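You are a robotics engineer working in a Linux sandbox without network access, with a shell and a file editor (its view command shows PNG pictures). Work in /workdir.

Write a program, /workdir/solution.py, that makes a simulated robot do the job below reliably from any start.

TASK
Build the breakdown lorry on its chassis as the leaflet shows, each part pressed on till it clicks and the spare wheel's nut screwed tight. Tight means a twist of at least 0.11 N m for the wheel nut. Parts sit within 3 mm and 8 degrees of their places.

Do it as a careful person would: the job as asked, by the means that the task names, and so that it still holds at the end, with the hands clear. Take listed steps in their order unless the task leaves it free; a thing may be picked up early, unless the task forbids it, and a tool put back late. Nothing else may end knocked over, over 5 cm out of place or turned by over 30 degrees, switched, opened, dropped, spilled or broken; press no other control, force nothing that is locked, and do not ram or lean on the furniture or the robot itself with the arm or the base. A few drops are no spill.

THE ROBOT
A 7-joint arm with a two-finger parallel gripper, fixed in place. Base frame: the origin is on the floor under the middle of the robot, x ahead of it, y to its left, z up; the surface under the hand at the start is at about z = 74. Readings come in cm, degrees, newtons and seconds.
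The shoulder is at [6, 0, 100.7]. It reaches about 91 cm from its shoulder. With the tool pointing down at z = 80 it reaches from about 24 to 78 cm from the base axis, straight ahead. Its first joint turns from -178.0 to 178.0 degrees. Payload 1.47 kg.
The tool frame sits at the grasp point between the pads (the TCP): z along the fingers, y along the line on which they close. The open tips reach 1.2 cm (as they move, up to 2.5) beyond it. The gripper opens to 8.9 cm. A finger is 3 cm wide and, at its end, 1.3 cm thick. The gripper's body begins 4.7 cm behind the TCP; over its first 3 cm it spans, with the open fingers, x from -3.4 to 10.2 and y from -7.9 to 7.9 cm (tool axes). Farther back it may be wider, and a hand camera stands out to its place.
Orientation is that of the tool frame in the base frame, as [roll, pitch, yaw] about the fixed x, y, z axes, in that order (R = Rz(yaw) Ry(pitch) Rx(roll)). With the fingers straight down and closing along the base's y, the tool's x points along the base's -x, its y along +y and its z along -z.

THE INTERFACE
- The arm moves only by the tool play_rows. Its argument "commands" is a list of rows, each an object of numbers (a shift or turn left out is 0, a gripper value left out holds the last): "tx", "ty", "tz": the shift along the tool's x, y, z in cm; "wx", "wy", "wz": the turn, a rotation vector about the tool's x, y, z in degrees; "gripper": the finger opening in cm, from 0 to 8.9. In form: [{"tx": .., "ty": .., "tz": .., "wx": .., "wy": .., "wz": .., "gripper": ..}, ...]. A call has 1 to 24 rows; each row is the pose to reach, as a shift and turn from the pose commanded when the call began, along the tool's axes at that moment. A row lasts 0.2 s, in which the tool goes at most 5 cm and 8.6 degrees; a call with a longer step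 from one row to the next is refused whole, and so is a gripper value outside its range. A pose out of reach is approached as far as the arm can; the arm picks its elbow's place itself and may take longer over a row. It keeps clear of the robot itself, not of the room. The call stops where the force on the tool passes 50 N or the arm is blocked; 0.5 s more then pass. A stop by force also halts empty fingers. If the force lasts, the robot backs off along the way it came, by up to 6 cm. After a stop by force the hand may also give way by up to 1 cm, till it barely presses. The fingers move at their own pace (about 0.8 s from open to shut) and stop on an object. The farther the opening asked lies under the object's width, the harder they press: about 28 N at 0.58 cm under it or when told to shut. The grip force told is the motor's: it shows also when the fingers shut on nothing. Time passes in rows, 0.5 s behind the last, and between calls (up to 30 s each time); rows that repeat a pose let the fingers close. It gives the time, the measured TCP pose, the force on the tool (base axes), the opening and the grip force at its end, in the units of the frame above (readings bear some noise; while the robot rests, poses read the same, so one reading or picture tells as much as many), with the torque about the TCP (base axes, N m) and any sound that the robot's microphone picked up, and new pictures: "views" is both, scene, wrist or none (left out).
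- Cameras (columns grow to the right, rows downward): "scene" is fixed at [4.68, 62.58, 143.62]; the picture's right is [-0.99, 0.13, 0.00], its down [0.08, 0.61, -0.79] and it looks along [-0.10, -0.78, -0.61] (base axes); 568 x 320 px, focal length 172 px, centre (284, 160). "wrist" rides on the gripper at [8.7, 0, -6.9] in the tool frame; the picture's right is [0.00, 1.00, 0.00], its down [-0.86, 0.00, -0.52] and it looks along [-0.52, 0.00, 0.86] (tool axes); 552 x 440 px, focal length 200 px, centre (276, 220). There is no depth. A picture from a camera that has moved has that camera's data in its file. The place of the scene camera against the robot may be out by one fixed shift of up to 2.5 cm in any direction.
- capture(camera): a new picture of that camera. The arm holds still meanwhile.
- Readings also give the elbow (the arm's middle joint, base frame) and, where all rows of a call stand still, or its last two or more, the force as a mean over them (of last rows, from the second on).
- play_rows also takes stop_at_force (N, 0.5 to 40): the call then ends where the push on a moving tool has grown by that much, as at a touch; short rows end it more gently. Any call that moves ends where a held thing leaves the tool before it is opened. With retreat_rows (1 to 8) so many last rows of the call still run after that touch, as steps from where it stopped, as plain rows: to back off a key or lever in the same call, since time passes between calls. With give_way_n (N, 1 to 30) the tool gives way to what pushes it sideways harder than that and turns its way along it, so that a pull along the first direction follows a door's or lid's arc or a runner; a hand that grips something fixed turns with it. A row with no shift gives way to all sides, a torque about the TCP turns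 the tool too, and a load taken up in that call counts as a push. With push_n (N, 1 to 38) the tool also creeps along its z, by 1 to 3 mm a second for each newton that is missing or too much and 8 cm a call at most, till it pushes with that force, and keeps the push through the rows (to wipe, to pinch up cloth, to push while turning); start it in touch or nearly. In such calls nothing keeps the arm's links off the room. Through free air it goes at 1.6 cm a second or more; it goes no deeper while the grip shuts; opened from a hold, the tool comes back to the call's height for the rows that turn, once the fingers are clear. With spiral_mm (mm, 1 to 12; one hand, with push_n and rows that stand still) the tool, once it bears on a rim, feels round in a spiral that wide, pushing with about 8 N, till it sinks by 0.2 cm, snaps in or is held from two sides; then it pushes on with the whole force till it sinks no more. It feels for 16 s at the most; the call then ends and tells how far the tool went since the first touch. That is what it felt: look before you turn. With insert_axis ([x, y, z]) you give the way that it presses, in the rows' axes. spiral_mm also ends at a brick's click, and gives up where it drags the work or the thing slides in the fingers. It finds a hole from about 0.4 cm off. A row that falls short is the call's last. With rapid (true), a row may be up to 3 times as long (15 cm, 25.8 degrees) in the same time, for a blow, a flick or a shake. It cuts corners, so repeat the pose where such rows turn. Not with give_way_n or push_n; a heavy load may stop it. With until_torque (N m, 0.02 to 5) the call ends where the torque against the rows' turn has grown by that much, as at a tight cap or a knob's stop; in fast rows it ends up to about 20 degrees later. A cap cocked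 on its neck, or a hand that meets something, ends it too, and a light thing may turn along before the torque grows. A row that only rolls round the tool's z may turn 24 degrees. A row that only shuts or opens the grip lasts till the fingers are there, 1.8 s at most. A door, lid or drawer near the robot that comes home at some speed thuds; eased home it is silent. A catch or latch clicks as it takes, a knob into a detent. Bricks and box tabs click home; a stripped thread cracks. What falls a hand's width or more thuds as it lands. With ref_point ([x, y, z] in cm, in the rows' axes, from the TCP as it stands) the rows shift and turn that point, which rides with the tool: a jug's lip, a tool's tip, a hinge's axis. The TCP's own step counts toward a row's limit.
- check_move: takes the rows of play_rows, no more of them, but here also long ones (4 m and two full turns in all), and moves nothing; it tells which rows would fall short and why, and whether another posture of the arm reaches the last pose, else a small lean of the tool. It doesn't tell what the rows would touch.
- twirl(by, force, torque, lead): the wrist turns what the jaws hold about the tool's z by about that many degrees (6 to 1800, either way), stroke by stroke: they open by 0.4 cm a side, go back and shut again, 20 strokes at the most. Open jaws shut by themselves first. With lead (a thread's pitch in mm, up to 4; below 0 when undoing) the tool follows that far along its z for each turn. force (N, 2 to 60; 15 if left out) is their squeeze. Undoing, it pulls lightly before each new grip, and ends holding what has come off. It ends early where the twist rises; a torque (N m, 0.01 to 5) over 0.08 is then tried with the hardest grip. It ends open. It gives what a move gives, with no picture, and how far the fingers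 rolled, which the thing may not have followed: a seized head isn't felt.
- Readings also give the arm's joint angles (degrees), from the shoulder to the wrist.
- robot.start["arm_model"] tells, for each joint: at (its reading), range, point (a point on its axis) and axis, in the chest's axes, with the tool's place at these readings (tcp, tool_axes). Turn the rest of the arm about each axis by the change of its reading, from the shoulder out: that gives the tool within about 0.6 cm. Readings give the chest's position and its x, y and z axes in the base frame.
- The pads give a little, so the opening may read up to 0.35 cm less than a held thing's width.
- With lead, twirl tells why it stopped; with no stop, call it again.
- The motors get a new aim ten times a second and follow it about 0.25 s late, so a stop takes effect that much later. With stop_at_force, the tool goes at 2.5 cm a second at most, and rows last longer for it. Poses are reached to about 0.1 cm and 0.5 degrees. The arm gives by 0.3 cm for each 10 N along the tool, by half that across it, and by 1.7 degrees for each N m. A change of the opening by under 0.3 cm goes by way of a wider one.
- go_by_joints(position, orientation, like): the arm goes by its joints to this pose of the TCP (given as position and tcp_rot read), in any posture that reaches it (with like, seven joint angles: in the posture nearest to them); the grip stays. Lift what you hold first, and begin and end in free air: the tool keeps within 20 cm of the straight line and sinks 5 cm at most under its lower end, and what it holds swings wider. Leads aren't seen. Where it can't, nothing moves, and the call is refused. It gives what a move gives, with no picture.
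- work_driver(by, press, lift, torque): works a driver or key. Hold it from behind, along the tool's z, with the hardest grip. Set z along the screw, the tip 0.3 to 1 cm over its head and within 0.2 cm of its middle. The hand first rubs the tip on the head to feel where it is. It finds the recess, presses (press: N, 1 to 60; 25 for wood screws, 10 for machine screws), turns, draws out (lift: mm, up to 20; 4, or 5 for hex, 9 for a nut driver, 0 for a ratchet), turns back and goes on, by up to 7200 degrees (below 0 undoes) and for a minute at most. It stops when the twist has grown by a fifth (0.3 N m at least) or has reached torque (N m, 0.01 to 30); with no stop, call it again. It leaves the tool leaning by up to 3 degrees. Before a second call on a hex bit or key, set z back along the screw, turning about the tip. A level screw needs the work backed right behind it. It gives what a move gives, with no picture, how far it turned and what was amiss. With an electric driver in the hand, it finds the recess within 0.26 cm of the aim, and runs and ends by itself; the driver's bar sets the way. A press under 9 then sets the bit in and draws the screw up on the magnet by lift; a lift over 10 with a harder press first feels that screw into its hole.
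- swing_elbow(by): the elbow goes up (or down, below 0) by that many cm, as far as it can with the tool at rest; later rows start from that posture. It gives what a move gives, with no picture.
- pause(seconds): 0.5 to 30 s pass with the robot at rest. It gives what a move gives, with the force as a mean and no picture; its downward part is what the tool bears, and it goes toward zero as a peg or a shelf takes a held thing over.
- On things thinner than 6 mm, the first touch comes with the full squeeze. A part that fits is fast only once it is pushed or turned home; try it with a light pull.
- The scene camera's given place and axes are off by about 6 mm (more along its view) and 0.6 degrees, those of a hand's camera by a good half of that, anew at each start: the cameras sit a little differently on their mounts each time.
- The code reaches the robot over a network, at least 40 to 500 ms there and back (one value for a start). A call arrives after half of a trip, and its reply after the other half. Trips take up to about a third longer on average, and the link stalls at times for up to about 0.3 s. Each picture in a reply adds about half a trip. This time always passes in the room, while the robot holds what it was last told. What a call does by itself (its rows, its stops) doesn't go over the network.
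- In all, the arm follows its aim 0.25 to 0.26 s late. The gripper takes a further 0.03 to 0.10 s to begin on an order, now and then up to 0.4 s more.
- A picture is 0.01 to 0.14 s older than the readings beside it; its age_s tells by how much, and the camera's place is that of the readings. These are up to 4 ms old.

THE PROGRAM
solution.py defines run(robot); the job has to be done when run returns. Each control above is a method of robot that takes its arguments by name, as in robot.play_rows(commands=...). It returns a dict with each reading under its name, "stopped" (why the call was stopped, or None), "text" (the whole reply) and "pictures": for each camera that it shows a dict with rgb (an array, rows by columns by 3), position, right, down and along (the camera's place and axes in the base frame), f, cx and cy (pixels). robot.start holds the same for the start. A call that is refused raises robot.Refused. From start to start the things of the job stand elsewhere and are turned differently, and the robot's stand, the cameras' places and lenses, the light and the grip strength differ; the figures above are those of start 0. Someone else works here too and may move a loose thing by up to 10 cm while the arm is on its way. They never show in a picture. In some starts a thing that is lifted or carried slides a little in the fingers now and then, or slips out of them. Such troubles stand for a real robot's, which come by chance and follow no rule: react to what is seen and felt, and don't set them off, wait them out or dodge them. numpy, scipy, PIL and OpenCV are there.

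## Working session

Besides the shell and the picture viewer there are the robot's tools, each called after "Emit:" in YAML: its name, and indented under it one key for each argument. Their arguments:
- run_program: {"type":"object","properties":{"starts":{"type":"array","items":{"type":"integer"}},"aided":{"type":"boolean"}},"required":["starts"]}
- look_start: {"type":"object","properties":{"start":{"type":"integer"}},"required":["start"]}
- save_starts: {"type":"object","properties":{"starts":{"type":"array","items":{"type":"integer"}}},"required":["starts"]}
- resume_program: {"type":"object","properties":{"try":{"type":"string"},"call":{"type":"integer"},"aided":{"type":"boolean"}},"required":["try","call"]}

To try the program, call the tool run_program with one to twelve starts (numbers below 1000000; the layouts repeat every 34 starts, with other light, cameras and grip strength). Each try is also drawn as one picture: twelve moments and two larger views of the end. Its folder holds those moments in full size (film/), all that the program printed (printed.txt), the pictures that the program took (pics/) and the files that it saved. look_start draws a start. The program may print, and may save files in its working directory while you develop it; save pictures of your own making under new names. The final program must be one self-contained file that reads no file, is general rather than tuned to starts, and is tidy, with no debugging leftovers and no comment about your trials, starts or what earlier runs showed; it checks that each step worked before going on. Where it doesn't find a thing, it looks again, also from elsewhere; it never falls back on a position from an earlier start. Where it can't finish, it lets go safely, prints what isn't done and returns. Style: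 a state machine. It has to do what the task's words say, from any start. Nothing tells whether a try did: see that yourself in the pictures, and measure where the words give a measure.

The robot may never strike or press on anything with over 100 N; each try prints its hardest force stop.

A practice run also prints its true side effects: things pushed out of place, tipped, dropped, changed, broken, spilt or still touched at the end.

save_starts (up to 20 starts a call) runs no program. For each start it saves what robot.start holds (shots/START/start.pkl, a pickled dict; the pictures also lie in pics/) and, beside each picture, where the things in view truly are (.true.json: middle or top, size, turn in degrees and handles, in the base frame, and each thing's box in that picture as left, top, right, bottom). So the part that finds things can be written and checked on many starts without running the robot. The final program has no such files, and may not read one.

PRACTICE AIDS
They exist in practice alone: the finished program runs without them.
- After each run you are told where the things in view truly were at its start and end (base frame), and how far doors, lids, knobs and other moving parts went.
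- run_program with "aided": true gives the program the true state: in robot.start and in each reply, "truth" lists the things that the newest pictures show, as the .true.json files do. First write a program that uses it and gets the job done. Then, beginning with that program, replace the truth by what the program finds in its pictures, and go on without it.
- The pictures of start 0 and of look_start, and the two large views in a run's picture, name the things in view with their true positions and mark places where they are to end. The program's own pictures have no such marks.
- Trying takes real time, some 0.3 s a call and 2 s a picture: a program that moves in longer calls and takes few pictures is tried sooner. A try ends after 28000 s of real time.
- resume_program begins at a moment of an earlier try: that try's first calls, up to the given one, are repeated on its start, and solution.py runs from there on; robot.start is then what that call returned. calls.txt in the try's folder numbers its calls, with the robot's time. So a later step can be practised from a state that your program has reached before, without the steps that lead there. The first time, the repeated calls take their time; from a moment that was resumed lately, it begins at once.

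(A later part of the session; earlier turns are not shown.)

```bash
cd /workdir; cat src/b_kit.py; sed -n 1,60p src/a_geom.py
```

```text
# ------------------------------------------------------------------- the kit
# A part's frame lies in the middle of its underside, x towards the lorry's tail.
# The chassis' frame lies in the middle of its deck and points the same way.

SIDES = (1, -1)
TABLE = 74.0
DECK_HEIGHT = 6.6
STUD_HEIGHT = 0.6
BOLT_X, BOLT_TOP = 7.1, 3.2
TRAY_FLOOR, TRAY_RIM = 0.4, 1.2


def chassis_solids():
    wide = [("white", -14.6, 2.6), ("red", -11.2, 0.4), ("red", -8.8, 0.4), ("black", -5.1, 1.2),
            ("blue", -1.9, 1.03), ("blue", -1.9, 1.83), ("white", 1.0, 3.0), ("white", 0.9, 0.8),
            ("white", 1.7, 0.8), ("red", 12.5, 0.8), ("red", 14.1, 0.8)]
    narrow = [(-12.92, 2.32), (-7.08, 2.32), (-5.72, 3.32), (-0.88, 3.32)]
    return ([("grey", box(30.54, 7.95, (-0.4, 0))), ("metal", rod((BOLT_X, 0, 0), (BOLT_X, 0, 3.1), 0.28, 12))]
            + [(colour, stud(x, s * y, 0, 0.77, 0.57, 0.1)) for colour, x, y in wide for s in SIDES]
            + [("yellow", stud(x, s * y, 0, 0.48, 0.57, 0.1)) for x, y in narrow for s in SIDES])


def undercarriage_solids():
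    return [("black", box((-11.5, 11.5), 12.8, (-DECK_HEIGHT, -5.9))), ("grey", box(20, 4, (-DECK_HEIGHT, -0.4)))] + [
        ("black", rod((x, s * 4.1, -3.1), (x, s * 6.5, -3.1), 3.2, 16)) for x in (-9.6, 9.2) for s in SIDES]


def tray_rim(x, y):
    height = (0, TRAY_RIM)
    return Shape([("tray", box((s * (x - 0.6), s * x), 2 * y, height)) for s in SIDES]
                 + [("tray", box(2 * x, (s * (y - 0.6), s * y), height)) for s in SIDES], 0.3)


def shell(colour, x, y, z, wall=0.27):
    """A box that is open underneath."""
    height = (0, z - wall)
    return ([(colour, box(x, y, (z - wall, z)))] + [(colour, box(x, (s * (y / 2 - wall), s * y / 2), height)) for s in SIDES]
            + [(colour, box((s * (x / 2 - wall), s * x / 2), y - 2 * wall, height)) for s in SIDES])


def socket(colour, x, y):
    return colour, box(x, y, (-0.015, 0.1))


def boom_corners():
    foot, head = np.array([0.21, 0, 1.73]), np.array([4.02, 0, 7.6])
    across = np.cross(unit(head - foot), Y)
    return np.array([end + a * 0.49 * across + b * 0.435 * Y for end in (foot, head) for a in SIDES for b in SIDES])


class Kind:
    """One kind of part: its shape, the boxes that the pads may pinch along an axis, its symmetry."""

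    def __init__(self, name, solids, grips, turns=1):
        self.name, self.solids, self.shape, self.grips, self.turns = name, solids, Shape(solids), grips, turns
        self.twins = [spin(Z, 360 * k / turns) for k in range(turns)]
        self.round = turns > 4
        self.hull = Shape([("metal", self.shape.vertices)], 0.25)
        areas = np.bincount(self.shape.skin_colour)
        self.paints = np.flatnonzero(areas > 0.2 * areas.sum())

    @cached_property
    def rests(self):
        """The poses in which it can lie on a level surface at the origin; upright comes first."""
        hull = ConvexHull(self.shape.vertices)
        centre = self.shape.skin.mean(0)
        rests = [np.eye(4)]
        for plane in sorted(hull.equations, key=lambda plane: -plane[:3] @ centre - plane[3]):
            turn = aligning(plane[:3], -Z)
            points = (self.shape.vertices - centre) @ turn.T
            foot = ConvexHull(points[points[:, 2] < points[:, 2].min() + 0.03, :2], qhull_options="QJ")
            steady = foot.equations[:, 2].max() < (0.05 * points[:, 2].min() if not self.round else 0)
            if steady and all(between(plane[:3], -(rest @ twin)[2, :3]) > 20 for rest in rests for twin in self.twins):
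                rests.append(pose(-Z * (self.shape.vertices @ turn[2]).min(), turn))
        return [rest for rest in rests if not self.round or rest[2, 2] > -0.9]

    def same(self, a, b, within=25):
        if self.round:
            return min(between(a[:3, 2], s * b[:3, 2]) for s in SIDES) < within
        return min(apart(a @ twin, b)[1] for twin in self.twins) < within

    def standing(self, attitude, middle, floor):
        """The part in that attitude on a floor, straight under or over a middle."""
        across = (middle - apply(attitude, self.shape.middle)) * (1, 1, 0)
        return shifted(attitude, across + Z * (floor - apply(attitude, self.shape.vertices)[:, 2].min()))

    def look_alikes(self, at):
        """The resting attitudes in which the part would fill much the same room as in the given one."""
        def extent(turn):
            return np.ptp(self.shape.vertices @ turn[:3, :3].T, axis=0)

        longest = np.argmax((self.shape.high - self.shape.low) * (np.abs(at[2, :3]) < 0.7))
        frame, alike = spin(Z, heading(at[:, longest])), []
        for rest, quarter in itertools.product(self.rests, range(4)):
            turned = spin(Z, 90 * quarter - heading(rest[:, np.argmin(np.abs(rest[2, :3]))])) @ rest
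            fills = np.abs(extent(turned) - extent(inv(frame) @ at)).max() < max(1, 0.4 * self.shape.radius)
            if fills and not any(self.same(frame @ turned, other) for other in alike):
                alike.append(frame @ turned)
        return alike


def all_round(corners):
    return [(axis, corners) for axis in range(3)]


KINDS = {kind.name: kind for kind in [
    Kind("drive motor",
         [("red", box(4.33, 2.95, (0, 1.36))), ("metal", rod((-1.96, 0, 1.8), (0.92, 0, 1.8), 1.09)),
          ("black", rod((0.92, 0, 1.8), (1.91, 0, 1.8), 1.08)), socket("red", 3.2, 1.6)],
         [(1, box(4.4, 3.0, (0, 1.4))), (0, box(4.4, 3.0, (0, 1.4))), (2, box(4.0, 0.8, (0, 2.9)))]),
    Kind("battery pack",
         [("white", box(2.55, 3.34, (0, 2.6))), ("purple", box(2.62, 3.42, (1.75, 2.23))), socket("white", 1.6, 2.4)],
         all_round(box(2.6, 3.4, (0, 2.6))), turns=2),
    Kind("dashboard",
         [("black", box(1.32, 5.12, (0, 2.6))), ("grey", rod((0.78, -1.5, 3.14), (0.94, -1.5, 3.28), 0.78, 16))],
         [(1, box(1.4, 5.2, (0, 2.6))), (0, box(1.4, (-0.4, 2.6), (0, 2.6))), (2, box(1.4, (-0.4, 2.6), (0, 2.6)))]),
    Kind("seat",
         [("blue", box(2.12, 2.33, (0, 1.38))), ("blue", rounded(box((0.13, 1.08), 2.34, (0.9, 3.97)), 0.25))],
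         [(1, box((-0.4, 1.1), 2.4, (0, 4.0))), (0, box((0.1, 1.1), 2.4, (1.5, 4.0)))]),
    Kind("cab",
         shell("yellow", 5.93, 7.72, 6.75) + [("glass", box((-2.985, -2.9), 6.62, (3.62, 6.35)))]
         + [("glass", box((-2.44, 1.26), (s * 3.8, s * 3.88), (3.62, 6.35))) for s in SIDES]
         + [("yellow", stud(-0.8, s * 1.2, 6.75, 0.77, 0.63, 0.1)) for s in SIDES],
         [(0, box(6.0, 7.8, (0, 6.8))), (1, box(6.0, 7.8, (0, 6.8))), (2, box((0, 3.0), 7.8, (0, 6.8)))]),
    Kind("bumper",
         [("metal", box(1.56, 9.12, (0, 1.6))), socket("grey", 0.8, 6.0)]
         + [("yellow", rod((-0.78, s * 3.4, 0.94), (-1.02, s * 3.4, 0.94), 0.54, 16)) for s in SIDES],
         [(0, box(1.6, 5.6, (0, 1.6))), (2, box(1.6, 9.2, (0, 1.6)))]),
    Kind("bonnet",
         shell("yellow", 6.9, 5.74, 3.76) + [("glass", box((-3.48, -3.4), 3.92, (0.73, 3.4)))]
         + [("metal", box((-3.53, -3.4), 3.6, (z - 0.1, z + 0.1))) for z in (1.05, 1.56, 2.07, 2.58, 3.09)],
         [(1, box(7.0, 5.8, (0, 3.8))), (0, box(7.0, 5.8, (0, 3.8))), (2, box(7.0, 5.8, (0, 3.8)))]),
    Kind("spare wheel",
         [("black", rod((0, 0, 0.05), (0, 0, 1.87), 2.8)), ("white", rod((0, 0, 0.02), (0, 0, 1.89), 1.76)),
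          ("metal", rod((0, 0, 0.01), (0, 0, 1.905), 1.48)), ("metal", rod((0, 0, 0), (0, 0, 1.92), 0.29, 12))],
         [(1, box(1.6, 5.8, (0, 2.0))), (2, box(5.0, 5.0, (0, 2.0)))], turns=12),
    Kind("wheel nut",
         [("red", rod((0, 0, 0.015), (0, 0, 1.5), 1.25)), ("glass", rod((0, 0, 0), (0, 0, 1.515), 0.31, 12))],
         [(1, box(1.2, 2.6, (0, 1.5))), (2, box(2.2, 2.2, (0, 1.5)))], turns=12),
    Kind("light bar",
         [("black", box(1.5, 5.1, (0, 1.07))), ("white", box(1.35, 1.58, (1.07, 1.7)))]
         + [("orange", rounded(box(1.35, (s * 0.79, s * 2.45), (0.87, 1.88)), 0.25)) for s in SIDES],
         [(0, box(1.6, 5.2, (0, 1.1))), (1, box(1.6, 5.2, (0, 1.1))), (2, box(1.4, 5.0, (0, 1.9)))], turns=2),
    Kind("exhaust stack",
         [("black", box(1.73, 1.73, (0, 1.48))), ("metal", rod((0, 0, 1.48), (0, 0, 5.64), 0.7)),
          ("metal", rod((0, 0, 5.64), (0, 0, 7.8), 0.47, 16)), ("glass", rod((0, 0, 7), (0, 0, 7.815), 0.28, 12))],
         [(1, box(0.8, 1.4, (1.6, 5.6)))], turns=4),
    Kind("crane post",
         [("red", box(3.13, 3.13, (0, 1.6))), ("red", box(2.38, 2.38, (1.6, 4.0)))]
         + [("red", stud(a * 0.4, b * 0.4, 4.0, 0.77, 0.6, 0.1)) for a in SIDES for b in SIDES]
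         + [("glass", rod((a * 0.6, -1.205, z), (a * 0.6, 1.205, z), 0.36, 6)) for a in SIDES for z in (2.2, 3.4)],
         [(0, box(2.4, 2.4, (1.7, 4.0))), (1, box(2.4, 2.4, (1.7, 4.0))), (0, box(3.2, 3.2, (0, 1.6))),
          (1, box(3.2, 3.2, (0, 1.6)))], turns=2),
    Kind("crane jib",
         [("orange", box(3.52, 2.55, (0, 1.6))), ("grey", rod((-0.92, -1.01, 2.35), (-0.92, 1.01, 2.35), 0.79)),
          ("orange", boom_corners())],
         [(1, box(3.6, 2.6, (0, 1.6)))]),
]}

# The leaflet's steps in their order: the part, and its place on the deck.
LEAFLET = [
    ("battery pack", (1.3, 0, 0)),
    ("drive motor", (-10.0, 0, 0)),
    ("dashboard", (-5.1, 0, 0)),
    ("seat", (-1.9, -1.43, 0)),
    ("seat", (-1.9, 1.43, 0)),
    ("cab", (-3.3, 0, 0)),
    ("bumper", (-14.6, 0, 0)),
    ("bonnet", (-10.0, 0, 0)),
    ("spare wheel", (BOLT_X, 0, 0)),
    ("wheel nut", (BOLT_X, 0, 2.0)),
    ("light bar", (-4.1, 0, 6.8)),
    ("exhaust stack", (1.0, 3.0, 0)),
    ("exhaust stack", (1.0, -3.0, 0)),
    ("crane post", (13.3, 0, 0)),
    ("crane jib", (13.3, 0, 4.0)),
]

WHEEL, NUT = KINDS["spare wheel"], KINDS["wheel nut"]
UNDERCARRIAGE = Shape(undercarriage_solids(), 0.3)
CHASSIS_OUTLINE = Shape(chassis_solids()[:1] + undercarriage_solids()[2:], 0.4)

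import itertools
from collections import Counter
from contextlib import suppress
from functools import cache, cached_property

import cv2
import numpy as np
from scipy.spatial import ConvexHull, KDTree
from scipy.spatial.transform import Rotation

# ------------------------------------------------------------------ geometry
# Lengths are in cm and angles in degrees; a pose is a 4 x 4 matrix.

X, Y, Z = np.eye(3)


def rot(vector):
    return cv2.Rodrigues(np.radians(np.asarray(vector, float)))[0]


def rotvec(matrix):
    return Rotation.from_matrix(matrix[:3, :3]).as_rotvec(degrees=True)


def pose(at=(0, 0, 0), turn=None):
    out = np.eye(4)
    out[:3, 3] = at
    if turn is not None:
        out[:3, :3] = turn
    return out


def spin(axis, angle):
    return pose(turn=rot(axis * angle))


def inv(p):
    return pose(-p[:3, :3].T @ p[:3, 3], p[:3, :3].T)


def apply(p, points):
    return points @ p[:3, :3].T + p[:3, 3]


def shifted(p, by):
    return pose(by) @ p


def nudged(p, twist):
    """The pose shifted by twist[:3] and turned about its own origin by twist[3:]."""
    return pose(p[:3, 3] + twist[:3], rot(twist[3:]) @ p[:3, :3])


def apart(a, b):
    """Distance and angle between two poses."""
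    return np.linalg.norm(a[:3, 3] - b[:3, 3]), np.linalg.norm(rotvec(inv(a) @ b))


def heading(vector):
    return np.degrees(np.arctan2(vector[1], vector[0]))
```

```bash
cd /workdir; grep -n -A32 "==== cab try 1" runs/017_start23/trace.txt | cut -c1-260; echo; grep -A12 "==== light bar try 1" runs/017_start24/trace.txt | cut -c1-330; echo; grep -A14 "==== exhaust" runs/017_start27/trace.txt | cut -c1-200
```

```text
47:[128 366s] choose>locate ==== cab try 1
48-[131 378s] locate>choose -cab
49-[131 378s] choose>look_round ==== cab try 2
50-[136 399s] look_round>choose +cab[64.03 31.75 78.09]up1.0s0.78
51-[136 399s] choose>locate ==== cab try 3
52-[139 411s] locate>prepare  views 2 score 0.74 up 1.00 est-true [-0.05 -0.03  0.02] 0.2 tilt 0 lead 946
53-[139 411s] prepare>approach final True w 6.0 q 2.00 skew 0 lean 0 tip [ 0.   -0.    5.45]
54-[146 437s] approach>grip  above 0.74
55-[148 441s] grip>carry gap 6.02 force 27.6
56-[150 446s] align>press chassis [ 0.04 -0.    0.03] est-true [-0.05 -0.03 -0.  ] 0.2 tilt 0 hand 0.94 n852 track 0.70
57-     ! 155 press None snap [1.9, -0.2, 1.8] [66.95, 6.26, 88.16] 
58-[155 454s] press>release off [ 0.    0.02 -0.04] F [ 1.9 -0.2  1.8]
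59-[157 459s] release>choose est-true [-0.05 -0.06  0.07] 0.4 tilt 0 shown 0.70
60-[157 459s] choose>locate ==== bumper try 1
61-[160 470s] locate>prepare  views 2 score 0.77 up 1.00 est-true [ 0.01 -0.02  0.02] 0.5 tilt 0 lead 74
62-[160 470s] prepare>approach final False w 1.6 q 0.00 skew 38 lean 40 tip [0.   0.17 1.63]
63-[170 514s] approach>grip  above 0.71
64-[172 518s] grip>carry gap 1.58 force 27.7
65-[172 518s] carry RAISED Blocked('out of reach') [  7.6   9.2  15.  141.9  94.8  23.6  48.2] [47.01 20.92 80.57] spare 36.8
66-[175 526s] recover>carry 
67-[175 526s] carry RAISED Blocked('out of reach') [ 26.6  -3.7   0.7 109.5  -0.1  74.3   0. ] [ 46.86  21.03 103.71] spare 17.5
68-[178 530s] recover>carry 
69-[178 530s] carry RAISED Blocked('out of reach') [ 26.2  -3.7   1.2 109.5   0.   74.3   0.2] [ 46.84  21.13 103.72] spare 17.5
70-[181 535s] recover>carry 
71-[181 535s] carry RAISED Blocked('out of reach') [ 25.9  -3.9   1.6 109.6   0.   74.3  -0.1] [ 46.72  21.22 103.74] spare 17.6
72-[184 540s] recover>carry 
73-[184 540s] carry RAISED Blocked('out of reach') [ 25.5  -3.9   1.9 109.6   0.1  74.3  -0.3] [ 46.75  21.14 103.77] spare 17.6
74-[187 545s] recover>carry 
75-[187 545s] carry RAISED Blocked('out of reach') [ 25.1  -3.9   2.3 109.7   0.1  74.3  -0.4] [ 46.74  21.08 103.75] spare 17.6
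76-[190 550s] recover>carry 
77-[190 550s] carry RAISED Blocked('out of reach') [ 24.7  -3.8   2.6 109.6   0.1  74.3   0.1] [ 46.81  21.12 103.71] spare 17.5
78-[193 555s] recover>carry 
79-[193 555s] carry RAISED Blocked('out of reach') [ 24.3  -3.8   2.9 109.6   0.1  74.2   0. ] [ 46.83  21.09 103.73] spare 17.6

[227 819s] choose>locate ==== light bar try 1
[232 838s] locate>prepare  views 2 score 0.70 up 1.00 est-true [-0.01 -0.02 -0.  ] -0.0 tilt 0 lead 334
[232 838s] prepare>approach final True w 1.6 q -0.06 skew 0 lean 0 tip [0.   1.6  0.35]
     ! 236 approach stopped in row 11: the force on the tool changed None [-0.1, 0.1, 2.2] [53.41, -37.64, 77.55] 
[236 854s] approach RAISED Blocked("stopped in row 11: the force on the tool changed by as much as was asked; the commanded pose now lies on the row's line, as far along as the tool got") [-28.8  40.2 -11.6  93.4   9.7  47.7 -21.3] [ 53.41 -37.64  77.55] spare 11.9
[237 857s] recover>choose  above 0.64
[237 857s] choose>locate ==== light bar try 3
[240 869s] locate>prepare  views 2 score 0.73 up 1.00 est-true [-0.03 -0.03 -0.  ] -0.3 tilt 0 lead 431
[240 869s] prepare>approach final True w 5.2 q -0.31 skew 0 lean 0 tip [ 1.2  -0.    0.35]
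[247 888s] approach>grip  above 0.56
[249 892s] grip>carry gap 5.19 force 24.0
[251 898s] align>press chassis [ 0.05 -0.04 -0.19] est-true [-0.01 -0.04  0.05] 0.0 tilt 1 hand 0.88 n880 track 0.65
     ! 256 press stopped in row 12: the force on the tool changed snap [0.6, 0.2, -5.6] [57.0, 8.21, 90.06] 

[277 883s] choose>locate ==== exhaust stack try 1
[280 896s] locate>prepare  views 2 score 0.66 up 1.00 est-true [-0.01 -0.02 -0.  ] -0.1 tilt 0 lead 633
[280 896s] prepare>approach final True w 1.4 q 1.14 skew 0 lean 0 tip [-0.8   0.    3.25]
[286 909s] approach>grip  above 0.57
[288 912s] grip>carry gap 1.39 force 26.7
[290 918s] align>press chassis [-0.02  0.05  0.12] est-true [ 0.04 -0.05 -0.06] -0.1 tilt 0 hand 0.57 n612 track 0.59
     ! 295 press None snap [0.5, 0.1, 1.9] [64.97, 1.15, 86.32] 
[295 928s] press>release off [ 0.03 -0.07 -0.02] F [0.5 0.1 1.9]
[297 933s] release>choose est-true [-0.06  0.01 -0.01] 0.0 tilt 0 shown 0.63
[297 933s] choose>locate ==== exhaust stack try 1
[302 949s] locate>prepare  views 2 score 0.66 up 1.00 est-true [ 0.01 -0.01  0.  ] -0.0 tilt 0 lead 705
[302 949s] prepare>approach final True w 1.4 q 1.14 skew 0 lean 0 tip [-0.8   0.    3.25]
[310 966s] approach>grip  above 0.53
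[312 969s] grip>carry gap 1.41 force 26.0
[314 975s] align>press chassis [ 0.01  0.   -0.08] est-true [-0.03 -0.04 -0.06] -8.0 tilt 1 hand 0.71 n842 track 0.57
     ! 320 press None snap [-8.0, -0.8, 16.1] [58.98, 1.19, 86.27] 
[320 987s] press>release off [ 0.03 -0.03 -0.07] F [-8.  -0.8 16.1]
[322 993s] release>choose est-true [-0.04  0.02 -0.01] -8.1 tilt 0 shown 0.61
[322 993s] choose>locate ==== crane post try 1
[325 1007s] locate>prepare  views 2 score 0.68 up 1.00 est-true [ 0.06  0.03 -0.  ] 0.5 tilt 0 lead 93
[325 1007s] prepare>approach final True w 2.4 q 1.97 skew 0 lean 0 tip [0.   0.   2.05]
[333 1026s] approach>grip  above 0.69
[335 1029s] grip>carry gap 2.41 force 25.5
[337 1034s] align>press chassis [ 0.   -0.02  0.06] est-true [0.01 0.08 0.02] -0.2 tilt 0 hand 0.79 n623 track 0.73
```

```bash
cd /workdir; cat src/d_sight.py
```

```text
# ---------------------------------------------------- fitting shapes to pictures

GAMMA = 2.2


class Camera:
    """The wrist camera; its mount on the hand is refined by calibration."""

    def __init__(self):
        self.mount = CAMERA_MOUNT

    def aimed(self, point, yaw, distance, lean=0, row=-0.25):
        """The tool pose that shows a point from that distance; row is its slope below the optical axis."""
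        turn = facing_down(yaw) @ rot(Y * lean)
        return pose(point - turn @ apply(self.mount, distance * unit(np.array([0, row, 1]))), turn)


class View:
    """One wrist picture."""

    def __init__(self, camera, picture, tool, gap):
        self.camera, self.tool, self.gap, self.rgb = camera, tool, gap, picture["rgb"]
        self.f, self.centre = picture["f"], np.array([picture["cx"], picture["cy"]]) - 0.5
        self.log = np.log(cv2.GaussianBlur(self.rgb.astype(np.float32), (0, 0), 0.6) + 25)
        self.fingers = Shape(finger_solids(gap), 9)
        self.frame = np.zeros(self.rgb.shape[:2], np.uint8)
        self.frame[3:int(0.8 * len(self.frame)), 3:-3] = 1
        self.free = self.frame > cv2.dilate(self.cover([(self.fingers, tool)]), np.ones((7, 7)))

    @property
    def pose(self):
        return self.tool @ self.camera.mount

    @property
    def eye(self):
        return self.pose[:3, 3]

    @cached_property
    def paints(self):
        """How well each pixel matches each paint, taking the table for neutral."""
        r, g, b = np.moveaxis(self.log[::4, ::4], 2, 0)
        neutral = self.free[::4, ::4] & (r - b < 0.5) & (np.abs(g - (r + b) / 2 - 0.03) < 0.09) & (g > 4.5)
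        white = np.median(self.rgb[::4, ::4][neutral], axis=0) if neutral.sum() > 200 else np.array([190, 168, 138])
        r, g, b = np.moveaxis((np.exp(self.log) - 25) / white.astype(np.float32), 2, 0)
        light = np.maximum(np.maximum(r, g), b)
        chroma = (r - g + 1j * ((r + g) / 2 - b)) / (light + 0.08)
        maps = []
        for near, far, width, (dark, bright), worth in PAINTS.values():
            near, run = complex(*near), complex(*far) - complex(*near)
            place = (chroma - near) / run
            off = np.abs(place - np.clip(place.real, 0, 1)) * abs(run) / width
            maps.append(worth * np.exp(-off ** 2 / 2) * np.clip(np.minimum(light - dark, bright - light) * 4 + 0.7, 0, 1))
        maps = np.array(maps, np.float16)
        glare = self.rgb.min(2) > 225
        maps[:, glare] = np.maximum(maps[:, glare], 0.5)
        return maps

    @cached_property
    def bare(self):
        return self.paints[[COLOURS.index("tray"), COLOURS.index("table")]].astype(np.float32).max(0)

    @cached_property
    def grain(self):
        """The strength and doubled angle of the edges near each pixel, as a complex number."""
        gradient = (cv2.Sobel(self.log, -1, 1, 0) + 1j * cv2.Sobel(self.log, -1, 0, 1)) / 8
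        square, power = (gradient ** 2).sum(2), (np.abs(gradient) ** 2).sum(2)
        real, imaginary, power = (cv2.GaussianBlur(layer, (0, 0), 1.0) for layer in (square.real, square.imag, power))
        return (real + 1j * imaginary) / (power + 0.08 ** 2)

    def project(self, points):
        local = apply(inv(self.pose), points)
        return local[..., :2] / np.maximum(local[..., 2:], 0.5) * self.f + self.centre

    def cover(self, bodies):
        """The mask of the pixels that some (shape, pose) pairs cover."""
        mask = np.zeros_like(self.frame)
        for shape, at in bodies:
            for corners in shape.solids:
                cv2.fillConvexPoly(mask, cv2.convexHull(self.project(apply(at, corners)).round().astype(np.int32)), 1)
        return mask

    @staticmethod
    def pick(image, pixels):
        """The image's values at the nearest pixels."""
        column = np.clip(pixels[..., 0] + 0.5, 0, image.shape[1] - 1).astype(int)
        return image[np.clip(pixels[..., 1] + 0.5, 0, image.shape[0] - 1).astype(int), column]

    def shows(self, points, others=()):
        """Which points are in the picture and hidden neither by the hand nor by the other (shape, pose) pairs."""
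        pixels, local = self.project(points), apply(inv(self.tool), points)
        shown = self.pick(self.free, pixels)
        between_pads = ~shown & (self.pick(self.frame, pixels) > 0) & (local[:, 2] < tip_reach(self.gap) + 1)
        shown[between_pads] = ~self.fingers.hides(local[between_pads], self.camera.mount[:3, 3], -0.03)
        for shape, at in others:
            sight, centre = points[shown] - self.eye, apply(at, shape.middle) - self.eye
            near = np.flatnonzero(shown)[np.linalg.norm(np.cross(unit(sight), centre), axis=1) < shape.radius]
            shown[near] = ~shape.hides(apply(inv(at), points[near]), apply(inv(at), self.eye))
        return shown

    def contrast(self, pixels, normals, reach):
        """The relative and the linear change of light across short edges, at half-pixel steps up to reach either way."""
        steps = np.arange(-reach - 1, reach + 1.01, 0.5)[None, :, None, None]
        sideways = np.array([-1, 0, 1])[None, None, :, None] * (normals[:, ::-1] * (1, -1))[:, None, None]
        grid = (pixels[:, None, None] + steps * normals[:, None, None] + sideways).astype(np.float32)
        flat = grid.reshape(len(pixels), -1, 2)
        colours = cv2.remap(self.log, flat[..., 0], flat[..., 1], cv2.INTER_CUBIC, borderMode=cv2.BORDER_REPLICATE)
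        colours = colours.reshape(*grid.shape[:3], 3).mean(2)
        return [np.linalg.norm(scale[:, 2:] - scale[:, :-2], axis=2) for scale in (colours, np.exp(GAMMA * colours))]


def crowding(pixels, length):
    """How many edges run close together at each of their samples."""
    if not len(pixels):
        return 1
    column, row = (pixels - pixels.min(0) + 4).astype(int).T
    ink = np.zeros((row.max() + 5, column.max() + 5))
    np.add.at(ink, (row, column), length)
    return np.maximum(3.5 * cv2.GaussianBlur(ink, (0, 0), 1.4)[row, column], 1)


class Edges:
    """The edges of a shape that a view should show, each with the nearest edge found in the picture."""

    def __init__(self, view, shape, at, reach, others=()):
        index, outline = shape.edges_seen(apply(inv(at), view.eye))
        shown = view.shows(apply(at, shape.edge[index]), others)
        index, outline = index[shown], outline[shown]
        self.points = apply(at, shape.edge[index])
        pixels = view.project(self.points)
        along = view.project(self.points + 0.01 * shape.along[index] @ at[:3, :3].T) - pixels
        normals = unit(along)[:, ::-1] * (1, -1)
        length = np.minimum(np.linalg.norm(along, axis=1) * 100 * shape.length[index], 3)
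        self.size = length / crowding(pixels, length) * np.where(outline, 1, 0.6)
        local = apply(inv(view.pose), self.points)
        slope = np.c_[normals, -(normals * local[:, :2]).sum(1) / local[:, 2]] * view.f / local[:, 2:]
        self.slope = slope @ view.pose[:3, :3].T
        self.aligned = (view.pick(view.grain, pixels) * (normals @ (1, -1j)) ** 2)
        self.steps = np.arange(-reach, reach + 0.01, 0.5)
        self.contrast, linear = view.contrast(pixels, normals, reach) if len(index) else np.zeros((2, 0, len(self.steps) + 2))
        self._search(linear, self.contrast[:, 1:-1], self.steps, reach)

    def _search(self, linear, relative, steps, reach):
        """Blur leaves the peak of the linear change in place; the relative change tells how strong the edge is."""
        before, here, after = linear[:, :-2], linear[:, 1:-1], linear[:, 2:]
        merit = ((here >= before) & (here > after)) * np.sqrt(relative) * np.exp(-(steps / reach) ** 2)
        best = np.arange(len(merit)), merit.argmax(1)
        bend = np.minimum(before[best] - 2 * here[best] + after[best], -1e-6)
        self.offset = steps[best[1]] + np.clip(0.25 * (before[best] - after[best]) / bend, -0.5, 0.5)
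        self.strength = np.where(merit[best] > 0, relative[best], 0)

    def weights(self, scale):
        return self.size * np.clip(self.strength / 0.15 - 0.2, 0, 1) / (1 + (self.offset / scale) ** 2)

    def jacobian(self, origin):
        """Pixels moved per cm of shift and per degree of turn about the origin."""
        return np.c_[self.slope, np.radians(np.cross(self.points - origin, self.slope))]

    def merit(self, origin, twists):
        """For each twist of the shape, how much contrast its edges would lie on."""
        gain = self.size[:, None] * self.contrast / (self.contrast + 0.15)
        gain[:, [0, -1]] = gain.mean(1, keepdims=True)
        jacobian, merits = self.jacobian(origin), []
        for some in np.array_split(twists, len(twists) // 500 + 1):
            step = np.clip(np.rint(2 * (jacobian @ some.T - self.steps[0])) + 1, 0, gain.shape[1] - 1)
            merits.append(np.take_along_axis(gain, step.astype(int), 1).sum(0))
        return np.concatenate(merits)

    def support(self):
        """The length of edge that the picture confirms."""
        aligned = np.clip(self.aligned.real / (np.abs(self.aligned) + 1e-3) * 1.5 - 0.3, 0, 1)
        return self.size @ (aligned * np.clip(self.strength / 0.08 - 0.3, 0, 1) * np.exp(-(self.offset / 1.1) ** 2))


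def stiffness(spread, axes=np.eye(3), lever=np.zeros(3)):
    """A prior on twists, from its standard deviations along and about some axes at a lever from the origin."""
    frame = np.kron(np.eye(len(spread) // 3), axes.T)
    frame[:3, 3:6] = axes.T @ np.radians(np.cross(np.eye(3), lever)).T
    return frame.T @ np.diag(np.array(spread, float) ** -2) @ frame


def twist_from(anchor, at):
    return np.r_[at[:3, 3] - anchor[:3, 3], rotvec(at @ inv(anchor))]


def twist_grid(spans, count=9):
    return np.array(list(itertools.product(*[np.linspace(-span, span, count if span else 1) for span in spans])))


def snap_to(views, shape, at, twists, others=(), reach=12):
    """The best of many twists of a pose."""
    merit = sum(Edges(view, shape, at, reach, others).merit(at[:3, 3], twists) for view in views)
    return nudged(at, twists[merit.argmax()])


def confirmed(seen):
    return sum(edges.support() for edges in seen) / (sum(edges.size.sum() for edges in seen) + 10)


def fit(views, shape, start, prior, others=(), reaches=(4, 3, 2, 1.5, 1.5)):
    """The pose near start at which the shape's edges lie on those of the pictures, and the share confirmed."""
    at = start
    for reach in reaches:
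        seen = [Edges(view, shape, at, reach, others) for view in views]
        normal, pull = prior.copy(), -prior @ twist_from(start, at)
        for edges in seen:
            jacobian = edges.jacobian(at[:3, 3])
            weighted = jacobian.T * edges.weights(reach / 3)
            normal, pull = normal + weighted @ jacobian, pull + weighted @ edges.offset
        at = nudged(at, np.linalg.solve(normal, pull))
    return at, confirmed(seen)


def calibrate(views, lorry, chassis):
    """Fits the lorry and the camera's mount together. Returns the chassis' pose and the share confirmed."""
    camera, start, first_mount = views[0].camera, chassis, views[0].camera.mount
    alone = []
    for view in views:
        at = snap_to([view], lorry, chassis, twist_grid((1.2, 1.2, 0.9, 0, 0, 2.4)), reach=18)
        at = snap_to([view], lorry, at, twist_grid((0.4, 0.4, 0.4, 0, 0, 0.8), 7), reach=8)
        alone.append(fit([view], lorry, at, stiffness((1, 1, 1, 0.1, 0.1, 1)))[0])
    prior = stiffness((9, 9, 0.02, 0.01, 0.01, 9, 0.3, 0.3, 0.3, 0.1, 0.1, 0.1))
    for reach in (2, 3, 2, 2, 1.5, 1.5):
        seen = [Edges(view, lorry, at, reach) for view, at in zip(views, alone)]
        normal, pull = prior.copy(), -prior @ np.r_[twist_from(start, chassis), twist_from(first_mount, camera.mount)]
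        for view, edges, at in zip(views, seen, alone):
            by_chassis = edges.jacobian(chassis[:3, 3])
            jacobian = np.c_[by_chassis, -edges.jacobian(view.eye) @ np.kron(np.eye(2), view.tool[:3, :3])]
            weighted = jacobian.T * edges.weights(reach / 3)
            normal += weighted @ jacobian
            pull += weighted @ (edges.offset + by_chassis @ twist_from(chassis, at))
        step = np.linalg.solve(normal, pull)
        chassis, camera.mount = nudged(chassis, step[:6]), nudged(camera.mount, step[6:])
        alone = [chassis] * len(views)
    return chassis, confirmed(seen)


def patches(view, shape, at, others):
    """For the face samples that a view shows: their area in pixels, how well each has its paint, how bare each looks."""
    index = shape.skin_seen(apply(inv(at), view.eye))
    index = index[view.shows(apply(at, shape.skin[index]), others)]
    points = apply(at, shape.skin[index])
    sight, pixels = view.eye - points, view.project(points)
    facing = (unit(sight) * (shape.skin_normal[index] @ at[:3, :3].T)).sum(1)
    colours = view.pick(np.moveaxis(view.paints, 0, 2), pixels).astype(float)
    return (facing * (0.3 * view.f) ** 2 / (sight ** 2).sum(1),
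            colours[range(len(index)), shape.skin_colour[index]], view.pick(view.bare, pixels))


def stands_out(views, shape, at, others):
    """How much of the band round a shape's outline is bare table or tray, or belongs to something known."""
    bare = []
    for view in views:
        outline = view.cover([(shape, at)])
        band = (cv2.dilate(outline, np.ones((9, 9))) > cv2.dilate(outline, np.ones((5, 5)))) & view.free
        bare.append(np.maximum(view.bare[band], 0.6 * view.cover(others)[band]))
    return np.concatenate(bare + [[0]]).mean()


def judge(views, shape, at, others=()):
    """How well the pictures bear out a shape at a pose: a score from 0 to 1, and the weight of the evidence."""
    seen = [Edges(view, shape, at, 1.5, others) for view in views]
    area, match, bare = np.hstack([patches(view, shape, at, others) for view in views])
    score = confirmed(seen) ** 0.6 * (area @ match / (area.sum() + 1e-6)) ** 0.4
    weight = sum(edges.support() - 0.4 * edges.size.sum() for edges in seen)
    return score, weight + 0.25 * area @ np.log((match + 0.2) / (np.maximum(bare, 0.3) + 0.2))


def likeness(view, clear, shape, turn, places):
    """A quick verdict on a shape in one attitude at many places: the sum of matches and the count of samples."""
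    directions, edges, runs, faces, paints = shape.aspects
    local = (view.pose[:3, :3].T @ turn).astype(np.float32)
    origins = apply(inv(view.pose), places).astype(np.float32)
    aspect = ((origins + local @ shape.middle) @ local @ directions.T).argmin(1)
    points = (np.concatenate([edges, faces], 1).astype(np.float32) @ local.T)[aspect] + origins[:, None]
    flat = points[..., :2] / np.maximum(points[..., 2:], 1)
    height, width = clear.shape
    column, row = np.moveaxis((flat * view.f + (view.centre + 0.5).astype(np.float32)).astype(np.int32), 2, 0)
    pixel = np.clip(row, 0, height - 1) * width + np.clip(column, 0, width - 1)
    count = edges.shape[1]
    run = (runs.astype(np.float32) @ local.T)[aspect]
    run = run[..., 0] + 1j * run[..., 1] - (flat[:, :count, 0] + 1j * flat[:, :count, 1]) * run[..., 2]
    on_edge = -(view.grain.take(pixel[:, :count]) * run.conj() ** 2).real / (np.abs(run) ** 2 + 1e-3)
    on_face = view.paints.take(paints[aspect] * height * width + pixel[:, count:])
    shown = clear.take(pixel)
    return (np.c_[on_edge, on_face] * shown).sum(1), shown.sum(1)


def likely_poses(sights, shape, attitudes, cells, count):
    """The best few poses of a shape over cells of a surface. A sight is a view, its clear pixels and its cells."""
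    poses, merits = [], []
    for attitude in attitudes:
        at = shifted(attitude, apply(attitude, shape.middle) * (-1, -1, 0))
        total, samples = np.zeros(len(cells)), np.full(len(cells), 12.0)
        for view, clear, mine in sights:
            matches, shown = likeness(view, clear, shape, at[:3, :3], cells[mine] + at[:3, 3])
            total[mine] += matches
            samples[mine] += shown
        poses.append(at)
        merits.append(total / samples)
    merits, found = np.array(merits), []
    turns = np.array(poses)[:, :3, :3]
    for _ in range(count):
        attitude, cell = np.unravel_index(merits.argmax(), merits.shape)
        found.append((merits[attitude, cell], shifted(poses[attitude], cells[cell])))
        alike = (turns * turns[attitude]).sum((1, 2)) > 1 + 2 * np.cos(np.radians(40))
        near = np.linalg.norm(cells - cells[cell], axis=1) < 0.5 * shape.radius + 0.5
        merits[np.ix_(alike, near)] = -1
        merits[:, near] -= 0.025
    return [at for merit, at in found if merit > max(0.25, found[0][0] - 0.25)]


class Hold:
    """How a part sits between the pads: its pose in the tool frame, and its edges as they looked when it was gripped."""

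    def __init__(self, view, shape, held):
        self.first = self.pose = held
        self.pivot = Z * (tip_reach(view.gap) - 0.6)
        at = view.tool @ held
        eye = apply(inv(at), view.eye)
        surface = apply(at, np.vstack([shape.skin[shape.skin_seen(eye)], shape.edge[shape.edges_seen(eye)[0]]]))
        mask = cv2.dilate(view.cover([(shape, at)]), np.ones((3, 3))) & view.frame & (np.abs(view.grain) > 0.3)
        pixels = np.argwhere(mask)[:, ::-1]
        depth = apply(inv(view.pose), surface[KDTree(view.project(surface)).query(pixels)[1]])[:, 2:]
        points = apply(view.pose, np.c_[(pixels - view.centre) / view.f, np.ones(len(pixels))] * depth)
        beside = [view.shows(points + s * 0.1 * view.tool[:3, 1]) for s in SIDES]
        chosen = np.flatnonzero(beside[0] & beside[1])
        chosen = chosen[::len(chosen) // 900 + 1]
        self.points, self.grain = apply(inv(view.tool), points[chosen]), view.pick(view.grain, pixels[chosen])

    def update(self, view):
        """Follows the part if it has slid down or swung between the pads. Returns how well it is recognised."""
        down = unit(-view.tool[2, :3] * (1, 0, 1))
        slides = np.array([a * down + b * X for a in np.arange(-0.3, 1.6, 0.06) for b in (0, -0.15, 0.15, -0.3, 0.3)])
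        motions, matches = [], []
        for swing in np.arange(-25, 26):
            turn = pose(self.pivot) @ spin(Y, swing) @ pose(-self.pivot)
            pixels = view.project(apply(view.tool, apply(turn, self.points) + slides[:, None]))
            match = (view.pick(view.grain, pixels) @ self.grain.conj()).real / ((np.abs(self.grain) ** 2).sum() + 1)
            cost = 0.004 * abs(swing) + 0.05 * np.linalg.norm(slides, axis=1) + 0.25 * np.abs(np.cross(slides, down)[:, 1])
            motions.append(shifted(turn, slides[(match - cost).argmax()]))
            matches.append((match - cost).max())
        now = view.pick(view.grain, view.project(apply(view.tool @ self.pose @ inv(self.first), self.points)))
        unmoved = (now @ self.grain.conj()).real / ((np.abs(self.grain) ** 2).sum() + 1)
        if max(matches) > unmoved + 0.04:
            self.pose = motions[np.argmax(matches)] @ self.first
        return max(*matches, unmoved)
```

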